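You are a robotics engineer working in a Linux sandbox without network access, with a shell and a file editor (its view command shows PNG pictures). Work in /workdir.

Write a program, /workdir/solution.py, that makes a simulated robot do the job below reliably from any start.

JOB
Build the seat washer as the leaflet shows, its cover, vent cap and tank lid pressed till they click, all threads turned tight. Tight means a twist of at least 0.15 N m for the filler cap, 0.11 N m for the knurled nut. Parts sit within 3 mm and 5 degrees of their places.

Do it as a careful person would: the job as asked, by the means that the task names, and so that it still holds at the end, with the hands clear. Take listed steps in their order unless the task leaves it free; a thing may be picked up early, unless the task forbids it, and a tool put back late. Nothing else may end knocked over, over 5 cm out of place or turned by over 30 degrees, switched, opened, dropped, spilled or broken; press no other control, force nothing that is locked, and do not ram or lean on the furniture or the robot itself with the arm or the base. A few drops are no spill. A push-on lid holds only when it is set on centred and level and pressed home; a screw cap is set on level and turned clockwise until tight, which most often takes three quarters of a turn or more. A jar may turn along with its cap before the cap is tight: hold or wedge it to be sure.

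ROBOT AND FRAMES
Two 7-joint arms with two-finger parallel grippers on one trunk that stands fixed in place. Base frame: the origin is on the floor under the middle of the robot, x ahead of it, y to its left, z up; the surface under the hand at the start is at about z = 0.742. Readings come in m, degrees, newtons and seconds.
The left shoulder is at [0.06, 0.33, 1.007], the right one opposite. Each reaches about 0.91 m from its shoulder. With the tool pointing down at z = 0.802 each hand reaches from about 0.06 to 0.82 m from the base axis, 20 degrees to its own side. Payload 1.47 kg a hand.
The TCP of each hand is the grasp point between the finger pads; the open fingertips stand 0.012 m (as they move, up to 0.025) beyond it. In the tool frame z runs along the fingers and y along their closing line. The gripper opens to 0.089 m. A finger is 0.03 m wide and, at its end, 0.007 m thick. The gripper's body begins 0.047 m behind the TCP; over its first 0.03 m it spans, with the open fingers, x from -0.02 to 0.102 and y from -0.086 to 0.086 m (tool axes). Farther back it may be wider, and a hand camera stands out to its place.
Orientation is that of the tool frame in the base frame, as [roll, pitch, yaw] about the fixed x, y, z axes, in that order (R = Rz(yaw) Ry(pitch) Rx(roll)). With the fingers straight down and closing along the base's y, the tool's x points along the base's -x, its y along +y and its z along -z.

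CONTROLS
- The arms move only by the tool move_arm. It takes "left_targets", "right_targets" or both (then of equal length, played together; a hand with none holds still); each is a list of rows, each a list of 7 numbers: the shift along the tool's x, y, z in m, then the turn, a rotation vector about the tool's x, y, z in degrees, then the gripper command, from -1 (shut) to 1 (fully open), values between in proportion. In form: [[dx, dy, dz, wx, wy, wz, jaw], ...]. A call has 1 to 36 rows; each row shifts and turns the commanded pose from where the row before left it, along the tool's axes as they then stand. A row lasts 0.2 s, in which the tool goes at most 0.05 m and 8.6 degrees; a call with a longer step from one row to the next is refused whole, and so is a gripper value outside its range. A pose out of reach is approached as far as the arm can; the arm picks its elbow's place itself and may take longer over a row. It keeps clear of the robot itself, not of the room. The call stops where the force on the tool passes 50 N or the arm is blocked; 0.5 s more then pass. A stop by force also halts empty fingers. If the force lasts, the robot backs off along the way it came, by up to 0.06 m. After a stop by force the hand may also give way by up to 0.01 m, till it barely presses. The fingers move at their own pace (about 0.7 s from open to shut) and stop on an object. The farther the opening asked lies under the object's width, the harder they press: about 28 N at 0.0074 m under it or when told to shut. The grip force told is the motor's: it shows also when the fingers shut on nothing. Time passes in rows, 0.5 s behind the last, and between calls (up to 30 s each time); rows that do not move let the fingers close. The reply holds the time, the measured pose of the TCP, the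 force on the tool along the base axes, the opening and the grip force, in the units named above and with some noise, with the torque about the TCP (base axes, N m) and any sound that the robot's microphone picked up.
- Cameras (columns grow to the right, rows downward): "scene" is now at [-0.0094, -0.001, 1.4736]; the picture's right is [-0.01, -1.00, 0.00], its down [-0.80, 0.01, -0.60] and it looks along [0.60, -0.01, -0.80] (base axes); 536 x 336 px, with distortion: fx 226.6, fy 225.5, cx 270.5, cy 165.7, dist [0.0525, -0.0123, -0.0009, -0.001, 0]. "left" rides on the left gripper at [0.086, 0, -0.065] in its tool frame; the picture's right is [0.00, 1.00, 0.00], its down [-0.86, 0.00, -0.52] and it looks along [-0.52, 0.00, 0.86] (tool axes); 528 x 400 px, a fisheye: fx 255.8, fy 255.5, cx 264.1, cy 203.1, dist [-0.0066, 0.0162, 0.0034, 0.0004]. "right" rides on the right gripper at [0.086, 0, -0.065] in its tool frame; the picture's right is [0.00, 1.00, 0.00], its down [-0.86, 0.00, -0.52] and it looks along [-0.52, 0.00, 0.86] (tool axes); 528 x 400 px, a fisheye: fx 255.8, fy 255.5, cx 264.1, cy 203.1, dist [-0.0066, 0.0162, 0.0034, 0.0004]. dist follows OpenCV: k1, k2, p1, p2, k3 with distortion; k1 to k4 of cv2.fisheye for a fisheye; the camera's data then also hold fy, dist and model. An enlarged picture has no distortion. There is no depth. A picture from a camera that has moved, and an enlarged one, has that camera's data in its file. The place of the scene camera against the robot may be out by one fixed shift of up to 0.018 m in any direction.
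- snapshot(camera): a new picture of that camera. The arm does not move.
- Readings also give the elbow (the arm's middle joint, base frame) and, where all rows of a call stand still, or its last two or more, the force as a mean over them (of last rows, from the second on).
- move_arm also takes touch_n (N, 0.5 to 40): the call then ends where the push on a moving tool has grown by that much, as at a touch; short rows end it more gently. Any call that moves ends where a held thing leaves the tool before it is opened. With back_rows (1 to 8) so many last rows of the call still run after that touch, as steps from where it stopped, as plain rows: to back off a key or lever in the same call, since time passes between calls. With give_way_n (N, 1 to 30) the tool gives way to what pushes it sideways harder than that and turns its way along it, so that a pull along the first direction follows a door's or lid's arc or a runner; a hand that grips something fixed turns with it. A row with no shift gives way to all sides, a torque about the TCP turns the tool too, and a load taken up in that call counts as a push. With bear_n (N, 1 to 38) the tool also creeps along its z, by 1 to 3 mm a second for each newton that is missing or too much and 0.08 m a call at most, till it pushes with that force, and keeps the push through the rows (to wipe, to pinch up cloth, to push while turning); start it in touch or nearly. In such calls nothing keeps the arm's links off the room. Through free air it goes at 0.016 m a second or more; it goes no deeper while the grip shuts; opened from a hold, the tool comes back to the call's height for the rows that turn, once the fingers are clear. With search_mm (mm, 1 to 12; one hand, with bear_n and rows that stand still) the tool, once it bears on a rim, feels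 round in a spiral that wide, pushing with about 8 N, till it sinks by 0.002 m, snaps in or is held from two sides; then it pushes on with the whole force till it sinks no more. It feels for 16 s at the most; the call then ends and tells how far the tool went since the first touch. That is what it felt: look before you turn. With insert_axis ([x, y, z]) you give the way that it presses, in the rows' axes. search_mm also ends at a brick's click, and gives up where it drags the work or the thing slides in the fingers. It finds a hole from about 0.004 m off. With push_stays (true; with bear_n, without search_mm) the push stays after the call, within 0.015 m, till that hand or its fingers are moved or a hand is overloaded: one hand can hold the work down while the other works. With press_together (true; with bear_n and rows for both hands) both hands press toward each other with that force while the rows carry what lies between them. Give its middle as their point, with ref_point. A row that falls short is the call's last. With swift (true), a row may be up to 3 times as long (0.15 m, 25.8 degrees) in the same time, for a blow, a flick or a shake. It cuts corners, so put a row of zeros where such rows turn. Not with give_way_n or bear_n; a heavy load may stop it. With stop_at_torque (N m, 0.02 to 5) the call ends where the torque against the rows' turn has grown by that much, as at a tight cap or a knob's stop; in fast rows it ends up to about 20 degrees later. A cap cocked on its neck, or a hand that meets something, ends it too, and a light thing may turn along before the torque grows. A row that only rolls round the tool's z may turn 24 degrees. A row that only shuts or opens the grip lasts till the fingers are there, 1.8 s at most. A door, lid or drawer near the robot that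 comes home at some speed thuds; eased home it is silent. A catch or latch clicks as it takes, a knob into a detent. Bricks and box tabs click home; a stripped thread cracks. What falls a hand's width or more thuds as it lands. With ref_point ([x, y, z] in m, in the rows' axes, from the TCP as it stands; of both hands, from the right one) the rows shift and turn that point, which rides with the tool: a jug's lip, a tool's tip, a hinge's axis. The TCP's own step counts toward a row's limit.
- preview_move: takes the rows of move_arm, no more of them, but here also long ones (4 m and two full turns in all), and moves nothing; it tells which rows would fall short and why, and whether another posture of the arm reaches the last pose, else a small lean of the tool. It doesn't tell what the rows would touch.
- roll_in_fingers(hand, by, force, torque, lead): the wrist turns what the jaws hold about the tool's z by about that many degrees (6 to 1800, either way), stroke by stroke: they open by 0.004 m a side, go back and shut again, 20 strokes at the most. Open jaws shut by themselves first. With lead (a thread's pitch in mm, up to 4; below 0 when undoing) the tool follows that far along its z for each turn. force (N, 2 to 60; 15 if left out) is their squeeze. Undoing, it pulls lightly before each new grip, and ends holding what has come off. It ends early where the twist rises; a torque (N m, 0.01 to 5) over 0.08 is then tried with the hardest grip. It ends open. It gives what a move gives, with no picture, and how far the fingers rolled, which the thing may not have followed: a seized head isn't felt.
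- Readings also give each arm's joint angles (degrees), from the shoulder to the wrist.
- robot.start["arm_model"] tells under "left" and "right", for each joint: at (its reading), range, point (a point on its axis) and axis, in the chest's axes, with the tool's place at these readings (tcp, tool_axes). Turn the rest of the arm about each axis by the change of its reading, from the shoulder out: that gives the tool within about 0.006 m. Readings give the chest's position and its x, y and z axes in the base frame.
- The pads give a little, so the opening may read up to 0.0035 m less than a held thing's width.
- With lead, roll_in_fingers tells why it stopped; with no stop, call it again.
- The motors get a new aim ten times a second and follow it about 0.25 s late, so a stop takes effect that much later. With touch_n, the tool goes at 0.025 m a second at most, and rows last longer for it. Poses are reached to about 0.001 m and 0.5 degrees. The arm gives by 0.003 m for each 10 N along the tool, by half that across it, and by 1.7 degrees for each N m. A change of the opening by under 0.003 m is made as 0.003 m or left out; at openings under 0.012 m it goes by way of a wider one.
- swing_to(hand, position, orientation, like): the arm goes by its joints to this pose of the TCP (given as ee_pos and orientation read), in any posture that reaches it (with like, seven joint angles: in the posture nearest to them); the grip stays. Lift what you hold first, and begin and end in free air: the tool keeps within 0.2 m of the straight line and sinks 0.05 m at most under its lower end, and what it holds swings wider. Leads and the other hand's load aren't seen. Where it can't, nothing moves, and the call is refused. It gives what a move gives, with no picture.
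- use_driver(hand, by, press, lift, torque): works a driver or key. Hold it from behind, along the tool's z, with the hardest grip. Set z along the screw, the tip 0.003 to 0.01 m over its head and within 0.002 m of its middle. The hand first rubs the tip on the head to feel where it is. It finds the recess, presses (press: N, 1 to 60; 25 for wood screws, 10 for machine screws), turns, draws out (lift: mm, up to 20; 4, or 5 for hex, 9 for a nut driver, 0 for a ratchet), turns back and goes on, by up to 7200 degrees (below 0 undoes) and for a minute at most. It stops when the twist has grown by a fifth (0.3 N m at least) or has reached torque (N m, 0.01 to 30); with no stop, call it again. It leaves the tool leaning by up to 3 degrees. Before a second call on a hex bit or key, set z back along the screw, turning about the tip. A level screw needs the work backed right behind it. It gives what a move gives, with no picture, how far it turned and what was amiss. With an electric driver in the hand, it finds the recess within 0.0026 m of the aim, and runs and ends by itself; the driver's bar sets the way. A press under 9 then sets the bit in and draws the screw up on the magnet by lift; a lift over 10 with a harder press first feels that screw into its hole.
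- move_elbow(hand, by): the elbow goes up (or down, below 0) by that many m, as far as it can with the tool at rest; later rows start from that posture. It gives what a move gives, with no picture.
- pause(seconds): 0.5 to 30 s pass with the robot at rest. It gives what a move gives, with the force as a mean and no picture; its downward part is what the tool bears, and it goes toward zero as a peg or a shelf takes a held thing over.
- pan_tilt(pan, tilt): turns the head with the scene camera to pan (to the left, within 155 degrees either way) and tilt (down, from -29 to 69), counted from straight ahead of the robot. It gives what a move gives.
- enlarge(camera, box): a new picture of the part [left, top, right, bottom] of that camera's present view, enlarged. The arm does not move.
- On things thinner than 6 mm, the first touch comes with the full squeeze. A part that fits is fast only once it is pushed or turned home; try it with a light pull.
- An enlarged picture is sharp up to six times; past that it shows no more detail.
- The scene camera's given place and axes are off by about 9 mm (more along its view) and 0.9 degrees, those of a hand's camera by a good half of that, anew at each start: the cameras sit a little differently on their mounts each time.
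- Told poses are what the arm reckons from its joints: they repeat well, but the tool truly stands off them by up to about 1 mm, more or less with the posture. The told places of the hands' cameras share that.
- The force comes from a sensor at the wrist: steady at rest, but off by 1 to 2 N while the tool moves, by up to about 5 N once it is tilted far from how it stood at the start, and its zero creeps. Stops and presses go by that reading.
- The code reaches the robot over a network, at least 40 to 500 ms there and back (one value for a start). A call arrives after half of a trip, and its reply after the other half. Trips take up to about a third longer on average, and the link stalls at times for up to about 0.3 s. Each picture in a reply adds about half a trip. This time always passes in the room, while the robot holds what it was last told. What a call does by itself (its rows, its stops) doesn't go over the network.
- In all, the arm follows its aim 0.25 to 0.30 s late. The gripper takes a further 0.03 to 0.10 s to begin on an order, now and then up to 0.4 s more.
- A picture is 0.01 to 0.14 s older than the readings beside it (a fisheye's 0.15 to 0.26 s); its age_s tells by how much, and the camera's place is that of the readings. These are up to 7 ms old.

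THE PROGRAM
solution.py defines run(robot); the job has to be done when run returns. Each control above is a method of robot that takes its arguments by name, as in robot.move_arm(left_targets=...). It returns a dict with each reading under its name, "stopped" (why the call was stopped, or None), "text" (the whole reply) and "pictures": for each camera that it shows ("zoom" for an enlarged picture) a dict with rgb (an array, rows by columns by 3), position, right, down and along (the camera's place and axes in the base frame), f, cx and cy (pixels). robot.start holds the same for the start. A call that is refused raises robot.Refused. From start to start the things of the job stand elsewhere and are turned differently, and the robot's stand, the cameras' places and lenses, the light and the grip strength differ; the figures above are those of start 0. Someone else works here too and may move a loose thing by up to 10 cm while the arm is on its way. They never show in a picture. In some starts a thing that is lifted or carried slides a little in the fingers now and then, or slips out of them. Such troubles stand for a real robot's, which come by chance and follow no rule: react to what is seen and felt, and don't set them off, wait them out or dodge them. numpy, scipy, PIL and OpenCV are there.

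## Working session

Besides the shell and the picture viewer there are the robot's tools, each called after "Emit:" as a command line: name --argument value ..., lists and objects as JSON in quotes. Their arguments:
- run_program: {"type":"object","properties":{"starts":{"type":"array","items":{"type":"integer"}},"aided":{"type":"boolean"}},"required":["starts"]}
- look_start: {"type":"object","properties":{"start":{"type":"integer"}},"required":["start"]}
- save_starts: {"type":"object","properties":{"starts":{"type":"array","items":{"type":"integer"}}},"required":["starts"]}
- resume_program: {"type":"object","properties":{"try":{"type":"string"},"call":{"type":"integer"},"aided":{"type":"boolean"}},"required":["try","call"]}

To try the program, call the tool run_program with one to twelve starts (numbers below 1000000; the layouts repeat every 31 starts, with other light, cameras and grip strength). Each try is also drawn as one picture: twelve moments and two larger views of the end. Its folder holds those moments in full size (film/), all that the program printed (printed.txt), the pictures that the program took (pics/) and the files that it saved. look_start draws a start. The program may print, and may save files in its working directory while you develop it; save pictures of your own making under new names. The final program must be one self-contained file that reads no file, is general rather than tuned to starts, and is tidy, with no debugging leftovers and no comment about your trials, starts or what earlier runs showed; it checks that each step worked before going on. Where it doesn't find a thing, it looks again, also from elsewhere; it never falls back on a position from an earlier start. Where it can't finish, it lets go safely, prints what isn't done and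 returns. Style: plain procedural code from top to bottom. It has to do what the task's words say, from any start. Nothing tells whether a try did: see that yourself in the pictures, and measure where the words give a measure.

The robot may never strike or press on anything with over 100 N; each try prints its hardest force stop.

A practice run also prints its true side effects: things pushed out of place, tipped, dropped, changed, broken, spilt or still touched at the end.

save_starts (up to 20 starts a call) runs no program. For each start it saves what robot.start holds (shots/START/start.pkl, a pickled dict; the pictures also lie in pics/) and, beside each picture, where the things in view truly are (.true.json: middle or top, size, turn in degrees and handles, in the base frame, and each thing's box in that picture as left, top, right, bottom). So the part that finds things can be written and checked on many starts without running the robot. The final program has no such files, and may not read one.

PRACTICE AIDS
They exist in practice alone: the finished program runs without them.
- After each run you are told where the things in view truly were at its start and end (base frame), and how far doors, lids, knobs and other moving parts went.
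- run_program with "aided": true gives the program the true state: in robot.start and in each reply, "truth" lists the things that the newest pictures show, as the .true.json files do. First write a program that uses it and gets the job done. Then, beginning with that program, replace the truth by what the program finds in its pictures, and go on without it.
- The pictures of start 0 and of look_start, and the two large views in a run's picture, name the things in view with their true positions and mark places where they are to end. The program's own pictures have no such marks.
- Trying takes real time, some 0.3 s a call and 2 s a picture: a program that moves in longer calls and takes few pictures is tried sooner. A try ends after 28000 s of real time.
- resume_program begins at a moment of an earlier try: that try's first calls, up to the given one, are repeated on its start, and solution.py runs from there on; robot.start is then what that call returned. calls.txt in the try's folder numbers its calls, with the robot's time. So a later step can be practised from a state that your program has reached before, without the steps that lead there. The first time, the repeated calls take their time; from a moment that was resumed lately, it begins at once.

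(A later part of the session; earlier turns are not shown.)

View /workdir/v.png

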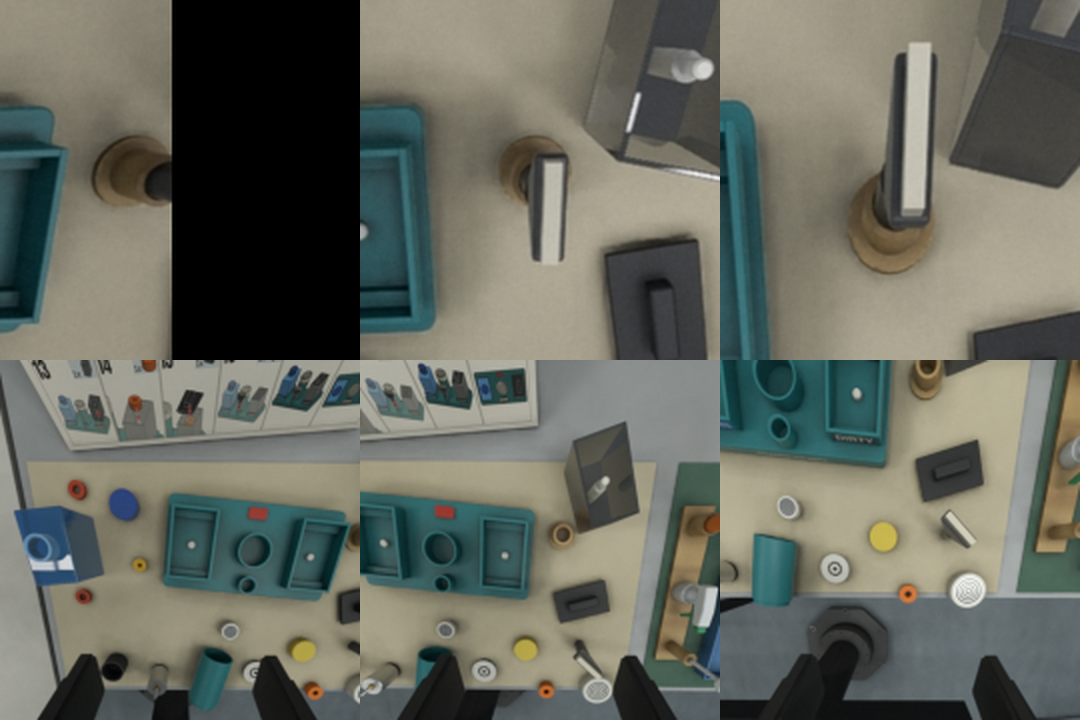

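```bash
cd /workdir && ls && wc -l src/*.py *.py
```

```text
ba.py
ba2.py
build.py
cal0.npy
dev.py
dv.py
e.py
edge0.py
fitbase.py
fitbase2.py
fitfinger.py
fitparts.py
lib0.py
mont.py
pics
rollcal.pkl
rollcal.py
runs
scalecheck.py
shots
solution.py
src
start0
t1.py
t2.py
t3.py
t4.py
v.png
v2.png
x1.py
x2.py
xlib.py
   114 src/a_geometry.py
   103 src/b_models.py
   175 src/c_vision.py
   176 src/d_motion.py
    86 src/e_looking.py
    12 src/e_survey.py
    99 src/f_planning.py
   104 src/g_handling.py
   114 src/h_threads.py
    23 ba.py
    25 ba2.py
    10 build.py
    62 dev.py
    76 dv.py
    29 e.py
    45 edge0.py
    57 fitbase.py
    59 fitbase2.py
    37 fitfinger.py
    36 fitparts.py
    68 lib0.py
    12 mont.py
    36 rollcal.py
    27 scalecheck.py
  1084 solution.py
    14 t1.py
     9 t2.py
    16 t3.py
    11 t4.py
    34 x1.py
     7 x2.py
    20 xlib.py
  2780 total
```

```bash
cd /workdir && cat src/a_geometry.py src/b_models.py
```

```text
"""Builds the seat washer in the order of its leaflet.

Every part has a small model of solids, edges and colours. The hand cameras are
first calibrated on their own fingers, then the models are matched to pictures
to find the parts, to see how a part sits in the fingers and where it must go.
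Lengths are in mm and angles in degrees; a pose is a 4 x 4 matrix.
"""
import cv2
import numpy as np
from scipy.spatial.transform import Rotation

X, Y, Z = np.eye(3)


# ---------------------------------------------------------------- poses

def shift(x=0.0, y=0.0, z=0.0):
    pose = np.eye(4)
    pose[:3, 3] = x, y, z
    return pose


def turn(vector, about=(0, 0, 0)):
    """A turn by a rotation vector about a point."""
    pose = np.eye(4)
    pose[:3, :3] = Rotation.from_rotvec(vector, degrees=True).as_matrix()
    pose[:3, 3] = about - pose[:3, :3] @ about
    return pose


def inverse(pose):
    return np.linalg.inv(pose)


def carry(pose, points):
    return np.asarray(points, float) @ pose[:3, :3].T + pose[:3, 3]


def turn_of(pose):
    return Rotation.from_matrix(pose[:3, :3]).as_rotvec(degrees=True)


def unit(vector):
    return vector / (np.linalg.norm(vector, axis=-1, keepdims=True) + 1e-12)


def wrap(angle):
    return (angle + 180) % 360 - 180


def bearing(vector):
    return np.degrees(np.arctan2(vector[1], vector[0]))


def angle_between(a, b):
    return np.degrees(np.arccos(np.clip(unit(a) @ unit(b), -1, 1)))


def levelled(pose):
    """The pose with its z axis set upright."""
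    return shift(*pose[:3, 3]) @ turn(Z * bearing(pose[:3, 0]))


# ---------------------------------------------------------------- shapes

def tube(radius, low, high, wall=999, at=(0, 0)):
    return [1, *at, radius, radius, low, high, wall]


def block(half_x, half_y, low, high, wall=999, at=(0, 0)):
    return [0, *at, half_x, half_y, low, high, wall]


def distance(solids, points):
    """Signed distance of points from a union of tubes and blocks."""
    is_round, x, y, half_x, half_y, low, high, wall = np.asarray(solids, float).T
    dx = np.abs(points[..., :1] - x)
    dy = np.abs(points[..., 1:2] - y)
    side = np.where(is_round > 0, np.hypot(dx, dy) - half_x, corner(dx - half_x, dy - half_y))
    side = np.maximum(side, -side - wall)
    return corner(side, np.maximum(low - points[..., 2:], points[..., 2:] - high)).min(-1)


def corner(a, b):
    return np.hypot(np.maximum(a, 0), np.maximum(b, 0)) + np.minimum(np.maximum(a, b), 0)


def ring(radius, z, count=36, at=(0, 0)):
    """Edge samples, each a point and the edge's direction there."""
    a = (np.arange(count) + 0.5) * 2 * np.pi / count
    return np.c_[at[0] + radius * np.cos(a), at[1] + radius * np.sin(a), np.full(count, z),
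                 -np.sin(a), np.cos(a), np.zeros(count)]


def line(a, b, count):
    a, b = np.array(a, float), np.array(b, float)
    share = np.linspace(0, 1, count + 2)[1:-1, None]
    return np.c_[a + share * (b - a), np.tile(unit(b - a), (count, 1))]


def oblong(half_x, half_y, z, count=10, at=(0, 0), cut=0):
    x, y = at
    sides = []
    for s in (-1, 1):
        sides.append(line((x - half_x + cut, y + s * half_y, z), (x + half_x - cut, y + s * half_y, z), count))
        sides.append(line((x + s * half_x, y - half_y + cut, z), (x + s * half_x, y + half_y - cut, z), count))
    return np.vstack(sides)


def posts(half_x, half_y, low, high, count=6):
    return np.vstack([line((s * half_x, t * half_y, low), (s * half_x, t * half_y, high), count)
                      for s in (-1, 1) for t in (-1, 1)])


# ---------------------------------------------------------------- the parts
# A part's frame has its origin in the middle of its foot and z up. "walls" are
# round walls (radius, low, high), whose outline depends on the point of view.

def shape(solids, edges, walls=()):
    solids = np.array(solids, float)
    return {"solids": solids, "edges": np.vstack(edges), "walls": walls, "height": solids[:, 6].max(),
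            "radius": np.where(solids[:, 0] > 0, solids[:, 3] + np.hypot(solids[:, 1], solids[:, 2]),
                               np.hypot(*(np.abs(solids[:, 1:3]) + solids[:, 3:5]).T)).max()}


CLEAN_SIDE, DIRTY_SIDE, HOLDER = (-94.3, 0), (94.3, 0), (0, -52.1)
POCKETS = (CLEAN_SIDE, DIRTY_SIDE)

SHAPES = {
    "base": shape(
        [block(135, 70, 0, 24), tube(25.1, 22, 48, 3), tube(14.1, 22, 45, 3.6, HOLDER), block(12, 7, 22, 27, at=(0, 50))]
        + [block(34, 51, 22, 48, 3.8, at) for at in POCKETS] + [tube(5.3, 22, 30, at=at) for at in POCKETS]
        + [block(30, 5, 22, 32, at=(at[0], y)) for at in POCKETS for y in (-42.4, 42.4)],
        [oblong(135, 70, 22.4, 12, cut=12), ring(22.1, 47.9), ring(25.15, 47.9),
         ring(10.5, 45, 20, HOLDER), ring(14.1, 45, 20, HOLDER)]
        + [oblong(30.15, 47.1, 48, 8, at) for at in POCKETS] + [oblong(34, 50.95, 48, 8, at) for at in POCKETS]
        + [ring(5.3, 30, 12, at) for at in POCKETS]),
    "seal": shape([tube(12.9, 0, 8.5, 7)], [ring(12.9, 8.5, 48), ring(5.9, 7.7), ring(12.9, 0.3)], [(12.9, 0, 8.5)]),
    "boot": shape([tube(21.3, 0, 36, 2.9), tube(21, 0, 4)],
                  [ring(21.2, 36, 60), ring(19, 36, 48), ring(20.8, 0)], [(21.3, 2, 35)]),
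    "motor": shape([tube(17.8, 0, 54), tube(6, 54, 56.5), tube(2.9, 56, 81)],
                   [ring(17.8, 53.3, 48), ring(6, 55.5, 20), ring(2.6, 80.8, 12), ring(17.8, 4), ring(17.5, 0.3)],
                   [(17.8, 4, 53), (2.9, 58, 80)]),
    "impeller": shape([tube(23.4, 0, 12, 20)],
                      [ring(23.4, 12, 60), ring(11.9, 12), ring(8, 12, 24), ring(3.4, 11.8, 16), ring(23.4, 0)]),
    "nut": shape([tube(10.8, 0, 13, 7.4)], [ring(10.8, 13, 48), ring(3.4, 12.8, 24), ring(10.8, 0)], [(10.8, 0, 13)]),
    "cover": shape([tube(29, 0, 97, 3), tube(25.8, 96, 104, 3.5), tube(26, 92, 95)],
                   [ring(25.8, 104, 48), ring(22.5, 103.5, 48), ring(28.8, 96.7, 48), ring(28.8, 0.5, 48)], [(29, 1, 96)]),
    "foam": shape([tube(21.8, 0, 16.6), tube(20.6, 16, 18)], [ring(20.6, 18, 48), ring(21.8, 16.6, 48), ring(21.6, 0)],
                  [(21.8, 1, 16)]),
    "vent": shape([tube(29.2, 0, 21), tube(28.2, 20, 22)],
                  [ring(28.2, 22, 48), ring(29.3, 0)] + [ring(r, 22, 24) for r in (21, 18.8, 15.8, 13.6, 10.5, 8.3)],
                  [(29.2, 1, 21)]),
    "clean": shape([block(29.3, 46.5, 0, 95), tube(16, 95, 114, 4.1)],
                   [oblong(29.3, 46.5, 94.8, 12, cut=3), oblong(29.3, 46.5, 0.5, 6, cut=3), posts(29, 46.2, 2, 93),
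                    ring(16, 114), ring(11.9, 113.3), ring(16, 96)], [(16, 97, 114)]),
    "strainer": shape([tube(10.6, 0, 15), tube(15.4, 15, 22.4), tube(14.8, 22, 23)],
                      [ring(14.8, 23), ring(15.4, 15), ring(10.6, 0, 20)] + [ring(r, 23, 20) for r in (10.9, 9.7, 8.1, 7)],
                      [(15.4, 15, 22)]),
    "cap": shape([tube(20.8, 0, 23), tube(20, 22, 24)], [ring(20, 24, 48), ring(20.8, 23, 48), ring(20.8, 0)],
                 [(20.8, 1, 23)]),
    "waste": shape([block(29.5, 46.5, 0, 96, 2.7), tube(6.7, 0, 69), tube(4.5, 69, 87)],
                   [oblong(29.5, 46.5, 96, 12), oblong(26.8, 43.8, 96, 8), oblong(29.5, 46.5, 0, 6),
                    posts(29.5, 46.5, 2, 95), ring(4.5, 87, 16)], [(4.5, 70, 86)]),
    "float": shape([tube(14.9, 0, 18, 9.7)], [ring(14.9, 18, 48), ring(5.2, 17.1), ring(14.6, 0)], [(14.9, 0, 18)]),
    "lid": shape([block(26, 43, 0, 6), block(29.5, 46.5, 6, 9.3), block(7.2, 24, 9, 27.6)],
                 [oblong(29.5, 46.5, 9, 14, cut=2), oblong(7.2, 24, 27.4, 8, cut=1)]),
    "nozzle": shape([tube(9.8, 0, 45), block(18, 6.3, 45, 62), block(27, 6.3, 62, 80), block(25.2, 4.1, 80, 87.4)],
                    [oblong(25.2, 4.1, 87.4, 8), oblong(25.2, 4.1, 80, 8), oblong(27.1, 6.3, 79.5, 6, cut=2), ring(9.8, 0, 20)]
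                    + [line((s * 9.8, t * 6.3, 45), (s * 27, t * 6.3, 72.4), 6) for s in (-1, 1) for t in (-1, 1)],
                    [(9.8, 1, 40)]),
}


# ---------------------------------------------------------------- the hand

FULLY_OPEN = 88.8
CAMERA_MOUNT = np.array([[0, -0.8558, -0.5173, 86.3], [1, 0, 0, 0], [0, -0.5173, 0.8558, -64.4], [0, 0, 0, 1]])


def fingertip(gap):
    """How far the fingertips stand beyond the TCP; the linkage swings them out as they close."""
    return np.sqrt(55 ** 2 - (gap / 2 - 9) ** 2) - 29.9


def hand_shape(gap):
    """The fingers and the body as the hand's own camera sees them."""
    tip, edges = fingertip(gap), []
    solids = [block(20, 50, -120, -47), block(37, 50, -300, -77), block(13, 18, -110, -73, at=(-41, 0))]
    for s in (-1, 1):
        pad = s * gap / 2
        solids += [block(15.5, 3.5, tip - 38, tip, at=(0, pad + s * 3.5)),
                   block(7, 4, tip - 38, tip - 8, at=(0, pad + s * 10.5)),
                   block(15, 18, tip - 70, tip - 35, at=(0, pad + s * 18))]
        edges += [line((14.32, pad + s * 3, tip), (14.32, pad + s * 6.5, tip), 8),
                  line((15.65, pad + s * 7.03, tip - 2), (15.65, pad + s * 7.03, tip - 13), 10),
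                  line((12, pad, tip - 1), (-12, pad, tip - 1), 12),
                  line((-14.38, pad, tip - 3.5), (-14.38, pad, tip - 31.5), 12)]
        if gap < 30:
            edges += [line((6.73, pad + s * 14.29, tip - 10.5), (6.73, pad + s * 14.29, tip - 23.5), 8),
                      line((13.37, pad + s * 0.2, tip - 1), (13.37, pad + s * 1.6, tip - 1), 3)]
    return shape(solids, edges)


def hand_balls(gap):
    """Balls (x, y, z, radius) that fill the hand: fingers, linkage, body, wrist and camera."""
    tip, balls = fingertip(gap), []
    for s in (-1, 1):
        pad = s * gap / 2
        balls += [(x, pad + s * 3.5, tip - z, 3.5) for x in (-12.5, -4, 4, 12.5) for z in (3.5, 14, 26)]
        balls += [(x, pad + s * 10, tip - z, 4.5) for x in (-3, 3) for z in (13, 25)]
        balls += [(x, pad + s * y, tip - z, r) for x in (-7, 7) for y, z, r in ((9, 41, 9), (19, 52, 10), (30, 62, 12))]
        balls += [(x, s * y, -62, 15) for x in (-6, 6) for y in (12, 36)] + [(0, s * 13, -110, 38)]
    balls += [(0, 0, -150, 42), (0, 0, -195, 44), (0, 0, -247, 62), (88, 0, -68, 19), (60, 0, -90, 10), (-41, 0, -88, 19)]
    return np.array(balls)
```

```bash
cd /workdir && cat src/c_vision.py src/e_looking.py src/e_survey.py
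```

```text
# ---------------------------------------------------------------- matching models to pictures
# A picture is an enlarged (pinhole) view with the camera's pose and the hand it rides on.

def pixels(picture, points):
    local = carry(inverse(picture["camera"]), points)
    return local[..., :2] / np.maximum(local[..., 2:], 1.0) * picture["f"] + picture["centre"]


def sample(image, at):
    at = np.asarray(at, np.float32)
    flat = at.reshape(-1, at.shape[-2], 2)
    found = [cv2.remap(image, flat[k:k + 30000], None, cv2.INTER_LINEAR, borderMode=cv2.BORDER_REPLICATE)
             for k in range(0, len(flat), 30000)]
    return np.concatenate(found).reshape(at.shape[:-1] + image.shape[2:])


def in_frame(picture, at):
    return ((at > 3) & (at < np.array(picture["rgb"].shape[1::-1]) - 4)).all(-1)


def pixels_per_mm(picture, point):
    return picture["f"] / max(carry(inverse(picture["camera"]), point)[2], 30)


def develop(picture):
    """Adds a smoothed copy with the shadows lifted, and its level of noise."""
    tone = cv2.GaussianBlur(16 * np.sqrt(picture["rgb"].astype(np.float32) + 8), (0, 0), 0.8)
    noise = np.median(np.linalg.norm(np.diff(tone, axis=1), axis=2))
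    return dict(picture, tone=tone, noise=max(noise, 0.6), fields={})


def unhidden(points, eye, model, pose, margin):
    """Which points are seen from the eye past a body, found by marching along the lines of sight."""
    points, eye = carry(inverse(pose), points), carry(inverse(pose), eye)
    ray, length = unit(eye - points), np.linalg.norm(eye - points, axis=1)
    to_middle = Z * model["height"] / 2 - points
    nearest = np.clip((to_middle * ray).sum(1), 0, length)
    size = np.hypot(model["radius"], np.abs(model["solids"][:, 5:7] - model["height"] / 2).max())
    live = np.flatnonzero(np.linalg.norm(to_middle - nearest[:, None] * ray, axis=1) < size)
    seen, gone = np.ones(len(points), bool), np.full(len(points), 0.8)
    for _ in range(45):
        if not len(live):
            break
        gap = distance(model["solids"], points[live] + ray[live] * gone[live, None])
        seen[live[gap < margin]] = False
        gone[live] += np.maximum(gap, 0.7)
        live = live[(gap >= margin) & (gone[live] < np.minimum(length[live] - 20, nearest[live] + size))]
    return seen


def outline(picture, model, pose, others):
    """The model's edge samples that the picture should show."""
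    eye = picture["camera"][:3, 3]
    local = carry(inverse(pose), eye)
    edges = [model["edges"]]
    for radius, low, high in model["walls"]:
        if np.hypot(*local[:2]) > 1.5 * radius:
            for s in (-1, 1):
                a = np.arctan2(local[1], local[0]) + s * np.arccos(radius / np.hypot(*local[:2]))
                foot = radius * np.array([np.cos(a), np.sin(a), 0])
                edges.append(line(foot + Z * low, foot + Z * high, int(np.clip((high - low) / 3, 3, 20))))
    edges = np.vstack(edges)
    edges = edges[in_frame(picture, pixels(picture, carry(pose, edges[:, :3])))]
    if others is None:
        return edges
    edges = edges[unhidden(carry(pose, edges[:, :3]), eye, model, pose, -0.35)]
    for body, place in [(hand_shape(picture["gap"]), picture["tool"]), *others]:
        edges = edges[unhidden(carry(pose, edges[:, :3]), eye, body, place, -0.1)]
    return edges


def edge_normals(picture, pose, edges):
    at = pixels(picture, carry(pose, edges[:, :3]))
    along = unit(pixels(picture, carry(pose, edges[:, :3] + 0.1 * edges[:, 3:])) - at)
    return at, along[:, ::-1] * (1, -1)


def edge_field(picture, level):
    """The direction of edges (as a doubled angle) in the picture made smaller by 2 ** (level / 2)."""
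    if level not in picture["fields"]:
        factor = 2 ** (-level / 2)
        small = cv2.resize(picture["tone"], None, fx=factor, fy=factor, interpolation=cv2.INTER_AREA)
        dx, dy = cv2.Sobel(small, -1, 1, 0) / 8, cv2.Sobel(small, -1, 0, 1) / 8
        xx, yy, xy = (dx * dx).sum(2), (dy * dy).sum(2), (dx * dy).sum(2)
        field = np.dstack([xx - yy, 2 * xy]) / (xx + yy + 25 + 4 * np.median(xx + yy))[..., None]
        field[[0, -1]], field[:, [0, -1]] = 0, 0
        picture["fields"][level] = cv2.GaussianBlur(field, (0, 0), 0.7), factor
    return picture["fields"][level]


def sweep(pictures, model, poses, shifts, step, others=()):
    """Tries each pose with each shift and returns the one whose edges run most like the pictures'."""
    best = (-np.inf, poses[0])
    for pose in poses:
        total, count = np.zeros(len(shifts)), 0
        for picture in pictures:
            edges = outline(picture, model, pose, others)
            if len(edges) < 8:
                continue
            scale = pixels_per_mm(picture, carry(pose, Z * model["height"]))
            field, factor = edge_field(picture, max(0, int(round(2 * np.log2(scale * step / 1.3)))))
            normal = edge_normals(picture, pose, edges)[1]
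            wanted = np.c_[normal[:, 0] ** 2 - normal[:, 1] ** 2, 2 * normal[:, 0] * normal[:, 1]]
            at = pixels(picture, carry(pose, edges[:, :3]) + shifts[:, None])
            total += (sample(field, (at + 0.5) * factor - 0.5) * wanted).sum((1, 2))
            count += len(edges)
        if count and total.max() / count > best[0]:
            best = (total.max() / count, shift(*shifts[total.argmax()]) @ pose)
    return best[1]


def grid(step, *spans):
    """Shifts on a grid; each span is a direction and how far to go along it either way."""
    shifts = np.zeros((1, 3))
    for direction, reach in spans:
        count = int(np.ceil(reach / step))
        shifts = (shifts[:, None] + np.arange(-count, count + 1)[:, None] * step * direction).reshape(-1, 3)
    return shifts


def nearest_edges(picture, at, normal, window):
    """For each sample: how far along its normal the likeliest edge lies, in pixels, and its strength."""
    steps = np.arange(-np.ceil(window) - 1, np.ceil(window) + 1.1, 0.5)
    spots = at[:, None] + normal[:, None] * steps[:, None]
    along = normal[:, None, ::-1] * (1, -1)
    profile = sum(sample(picture["tone"], spots + k * along) for k in (-1.2, 0, 1.2)) / 3
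    slope, steps = np.linalg.norm(profile[:, 2:] - profile[:, :-2], axis=2), steps[1:-1]
    peaks = (slope[:, 1:-1] > slope[:, :-2]) & (slope[:, 1:-1] >= slope[:, 2:])
    merit = peaks * np.minimum(slope[:, 1:-1], 25) ** 0.7 * np.exp(-1.5 * (steps[1:-1] / window) ** 2)
    rows, k = np.arange(len(at)), merit.argmax(1) + 1
    before, top, after = slope[rows, k - 1], slope[rows, k], slope[rows, k + 1]
    between = 0.25 * (before - after) / np.minimum(before - 2 * top + after, -1e-6)
    return steps[k] + np.clip(between, -0.25, 0.25), top * (merit.max(1) > 0) / picture["noise"]


def refine(views, pose, slack, others=(), axes=np.eye(3), expected=None, windows=(1.5, 1.0, 0.6, 0.4, 0.4)):
    """Fits a pose to the edges in views, which are pairs of a picture and a model.

    slack tells how far the pose may stray from the expected one: three shifts along
    the axes and three turns about them. Returns the pose, the share of the model's
    edges that were found, and how many were in view.
    """
    expected = pose if expected is None else expected
    middle = Z * views[0][1]["height"] * 0.7
    share, count = 0.0, 0
    for window in windows:
        pivot, rows, found = carry(pose, middle), [], []
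        for picture, model in views:
            edges = outline(picture, model, pose, others)
            if not len(edges):
                continue
            scale = pixels_per_mm(picture, pivot)
            at, normal = edge_normals(picture, pose, edges)
            miss, strength = nearest_edges(picture, at, normal, max(window * scale, 1.5))
            points = carry(pose, edges[:, :3])
            moves = [np.broadcast_to(a, points.shape) for a in axes.T] + [np.cross(np.radians(a), points - pivot) for a in axes.T]
            slopes = np.array([((pixels(picture, points + 0.01 * m) - at) * normal).sum(1) * 100 for m in moves]).T
            scatter = np.hypot(0.3, 0.1 * scale)
            rows.append(np.c_[slopes / scatter, miss / scatter, np.clip((strength - 1.5) / 3, 0, 1)])
            found.append((strength > 2.2) & (np.abs(miss) < 2.5 * scatter))
        if not rows:
            return pose, 0.0, 0
        rows, found = np.vstack(rows), np.concatenate(found)
        share, count = found.mean(), len(found)
        slopes, miss, trust = rows[:, :6], rows[:, 6], rows[:, 7] * min(1, 60 / count)
        strayed = np.r_[(pivot - carry(expected, middle)) @ axes, turn_of(pose @ inverse(expected)) @ axes]
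        stiffness, change = 1 / np.square(slack), np.zeros(6)
        for _ in range(6):
            weight = trust / (1 + ((miss - slopes @ change) / (1 + 2 * window)) ** 2) ** 2
            change = np.linalg.solve(slopes.T * weight @ slopes + np.diag(stiffness),
                                     slopes.T * weight @ miss - stiffness * strayed)
        pose = shift(*axes @ change[:3]) @ turn(axes @ change[3:], pivot) @ pose
    return pose, share, count


# ---------------------------------------------------------------- looking

def enlarged(hand, box):
    zoom = call("enlarge", camera=hand, box=[int(side) for side in box])["pictures"]["zoom"]
    return develop({"rgb": zoom["rgb"], "f": zoom["f"], "centre": np.array([zoom["cx"], zoom["cy"]]),
                    "camera": tool(hand) @ now["mount"][hand], "tool": tool(hand), "gap": opening(hand)})


def look(hand, point, size):
    """A picture round a point, size pixels of the fisheye wide."""
    local = carry(inverse(tool(hand) @ now["mount"][hand]), point)
    middle = (264, 203) + 256 * unit(local[:2]) * np.arctan2(np.hypot(*local[:2]), local[2])
    corner_at = np.clip(middle - size / 2, 0, (528 - size, 400 - size))
    return enlarged(hand, [*corner_at, *corner_at + size])


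def calibrate(hand):
    """Finds where the camera truly sits on the hand, from the outline of the fingers at two openings."""
    now["mount"][hand], views = CAMERA_MOUNT, []
    for gap, box in ((20, (199, 180, 329, 310)), (FULLY_OPEN, (124, 190, 404, 400))):
        grip(hand, gap)
        views.append((dict(enlarged(hand, box), camera=CAMERA_MOUNT), hand_shape(opening(hand))))
    now["mount"][hand] = mount_from(views)


def mount_from(views):
    best = (0, np.eye(4))
    for depth in np.arange(-12, 13, 2.0):
        right, down, _ = CAMERA_MOUNT[:3, :3].T
        pose = shift(*unit(Z * fingertip(20) - CAMERA_MOUNT[:3, 3]) * depth)
        pose = sweep([views[0][0]], views[0][1], [pose], grid(0.8, (right, 13), (down, 13)), 0.8, None)
        pose, share, _ = refine(views, pose, (8, 8, 8, 0.8, 0.8, 0.8), None, expected=np.eye(4),
                                windows=(1.5, 1.5, 1.0, 0.6, 0.4, 0.3))
        if share > best[0]:
            best = (share, pose)
    return inverse(best[1]) @ CAMERA_MOUNT


def body(name):
    return SHAPES[things[name]["kind"]], things[name]["pose"]


def bodies(*without):
    return [body(name) for name in things if name not in without]


def middle_of(name):
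    model, pose = body(name)
    return carry(pose, Z * model["height"] / 2)


def relocate(name, pose):
    """Puts a thing at a new pose in the robot's mind; what is fitted to the base goes with it."""
    change = pose @ inverse(things[name]["pose"])
    things[name]["pose"] = pose
    if name == "base":
        for thing in things.values():
            if thing["fitted"]:
                thing["pose"] = change @ thing["pose"]


def sight(picture, name, reach, slack, least=0, step=0.7):
    """Looks for a thing within reach of where it is thought to be. Returns the share of its edges that were found."""
    model, pose = body(name)
    others = bodies(name)
    found = sweep([picture], model, [pose], grid(step, (X, reach), (Y, reach)), step, others)
    expected = shift(*(found - pose)[:3, 3] * (reach > 2)) @ pose
    found, share, count = refine([(picture, model)], found, slack, others, expected=expected)
    if count < 20 or share < max(least, FOUND):
        return 0
    relocate(name, found)
    return share


def sight_held(picture, name, in_hand):
    """Finds how a part sits in the fingers. It may have slid along them or turned between them."""
    kind, others, hand_pose = things[name]["kind"], bodies(name), picture["tool"]
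    squash = np.diag([1, min(picture["gap"] / HOLDS[kind][0], 1) if kind in SOFT else 1, 1, 1])
    axes, expected = hand_pose[:3, :3], hand_pose @ squash @ in_hand
    pose, share, _ = refine([(picture, SHAPES[kind])], expected, (0.5, 0.3, 0.3, 0.5, 1.0, 1.0), others, axes, expected)
    things[name]["pose"] = pose @ inverse(expected) @ hand_pose @ in_hand
    return share


FOUND = 0.35
SOFT = ("seal", "foam", "boot")
# ---------------------------------------------------------------- finding the parts on the table

def overview(x, y):
    """A wide picture from high over a place on the table."""
    hand = "left" if y > 90 else "right"
    pose = pointing(0, 14)
    pose[:3, 3] = (x, y, now["floor"] + 358) - pose[:3, :3] @ CAMERA_MOUNT[:3, 3]
    take_turn(hand)
    now["asked"][hand] = FULLY_OPEN
    swing(hand, leaned(hand, pose))
    grip(hand, FULLY_OPEN)
    return enlarged(hand, (114, 0, 414, 300))
```

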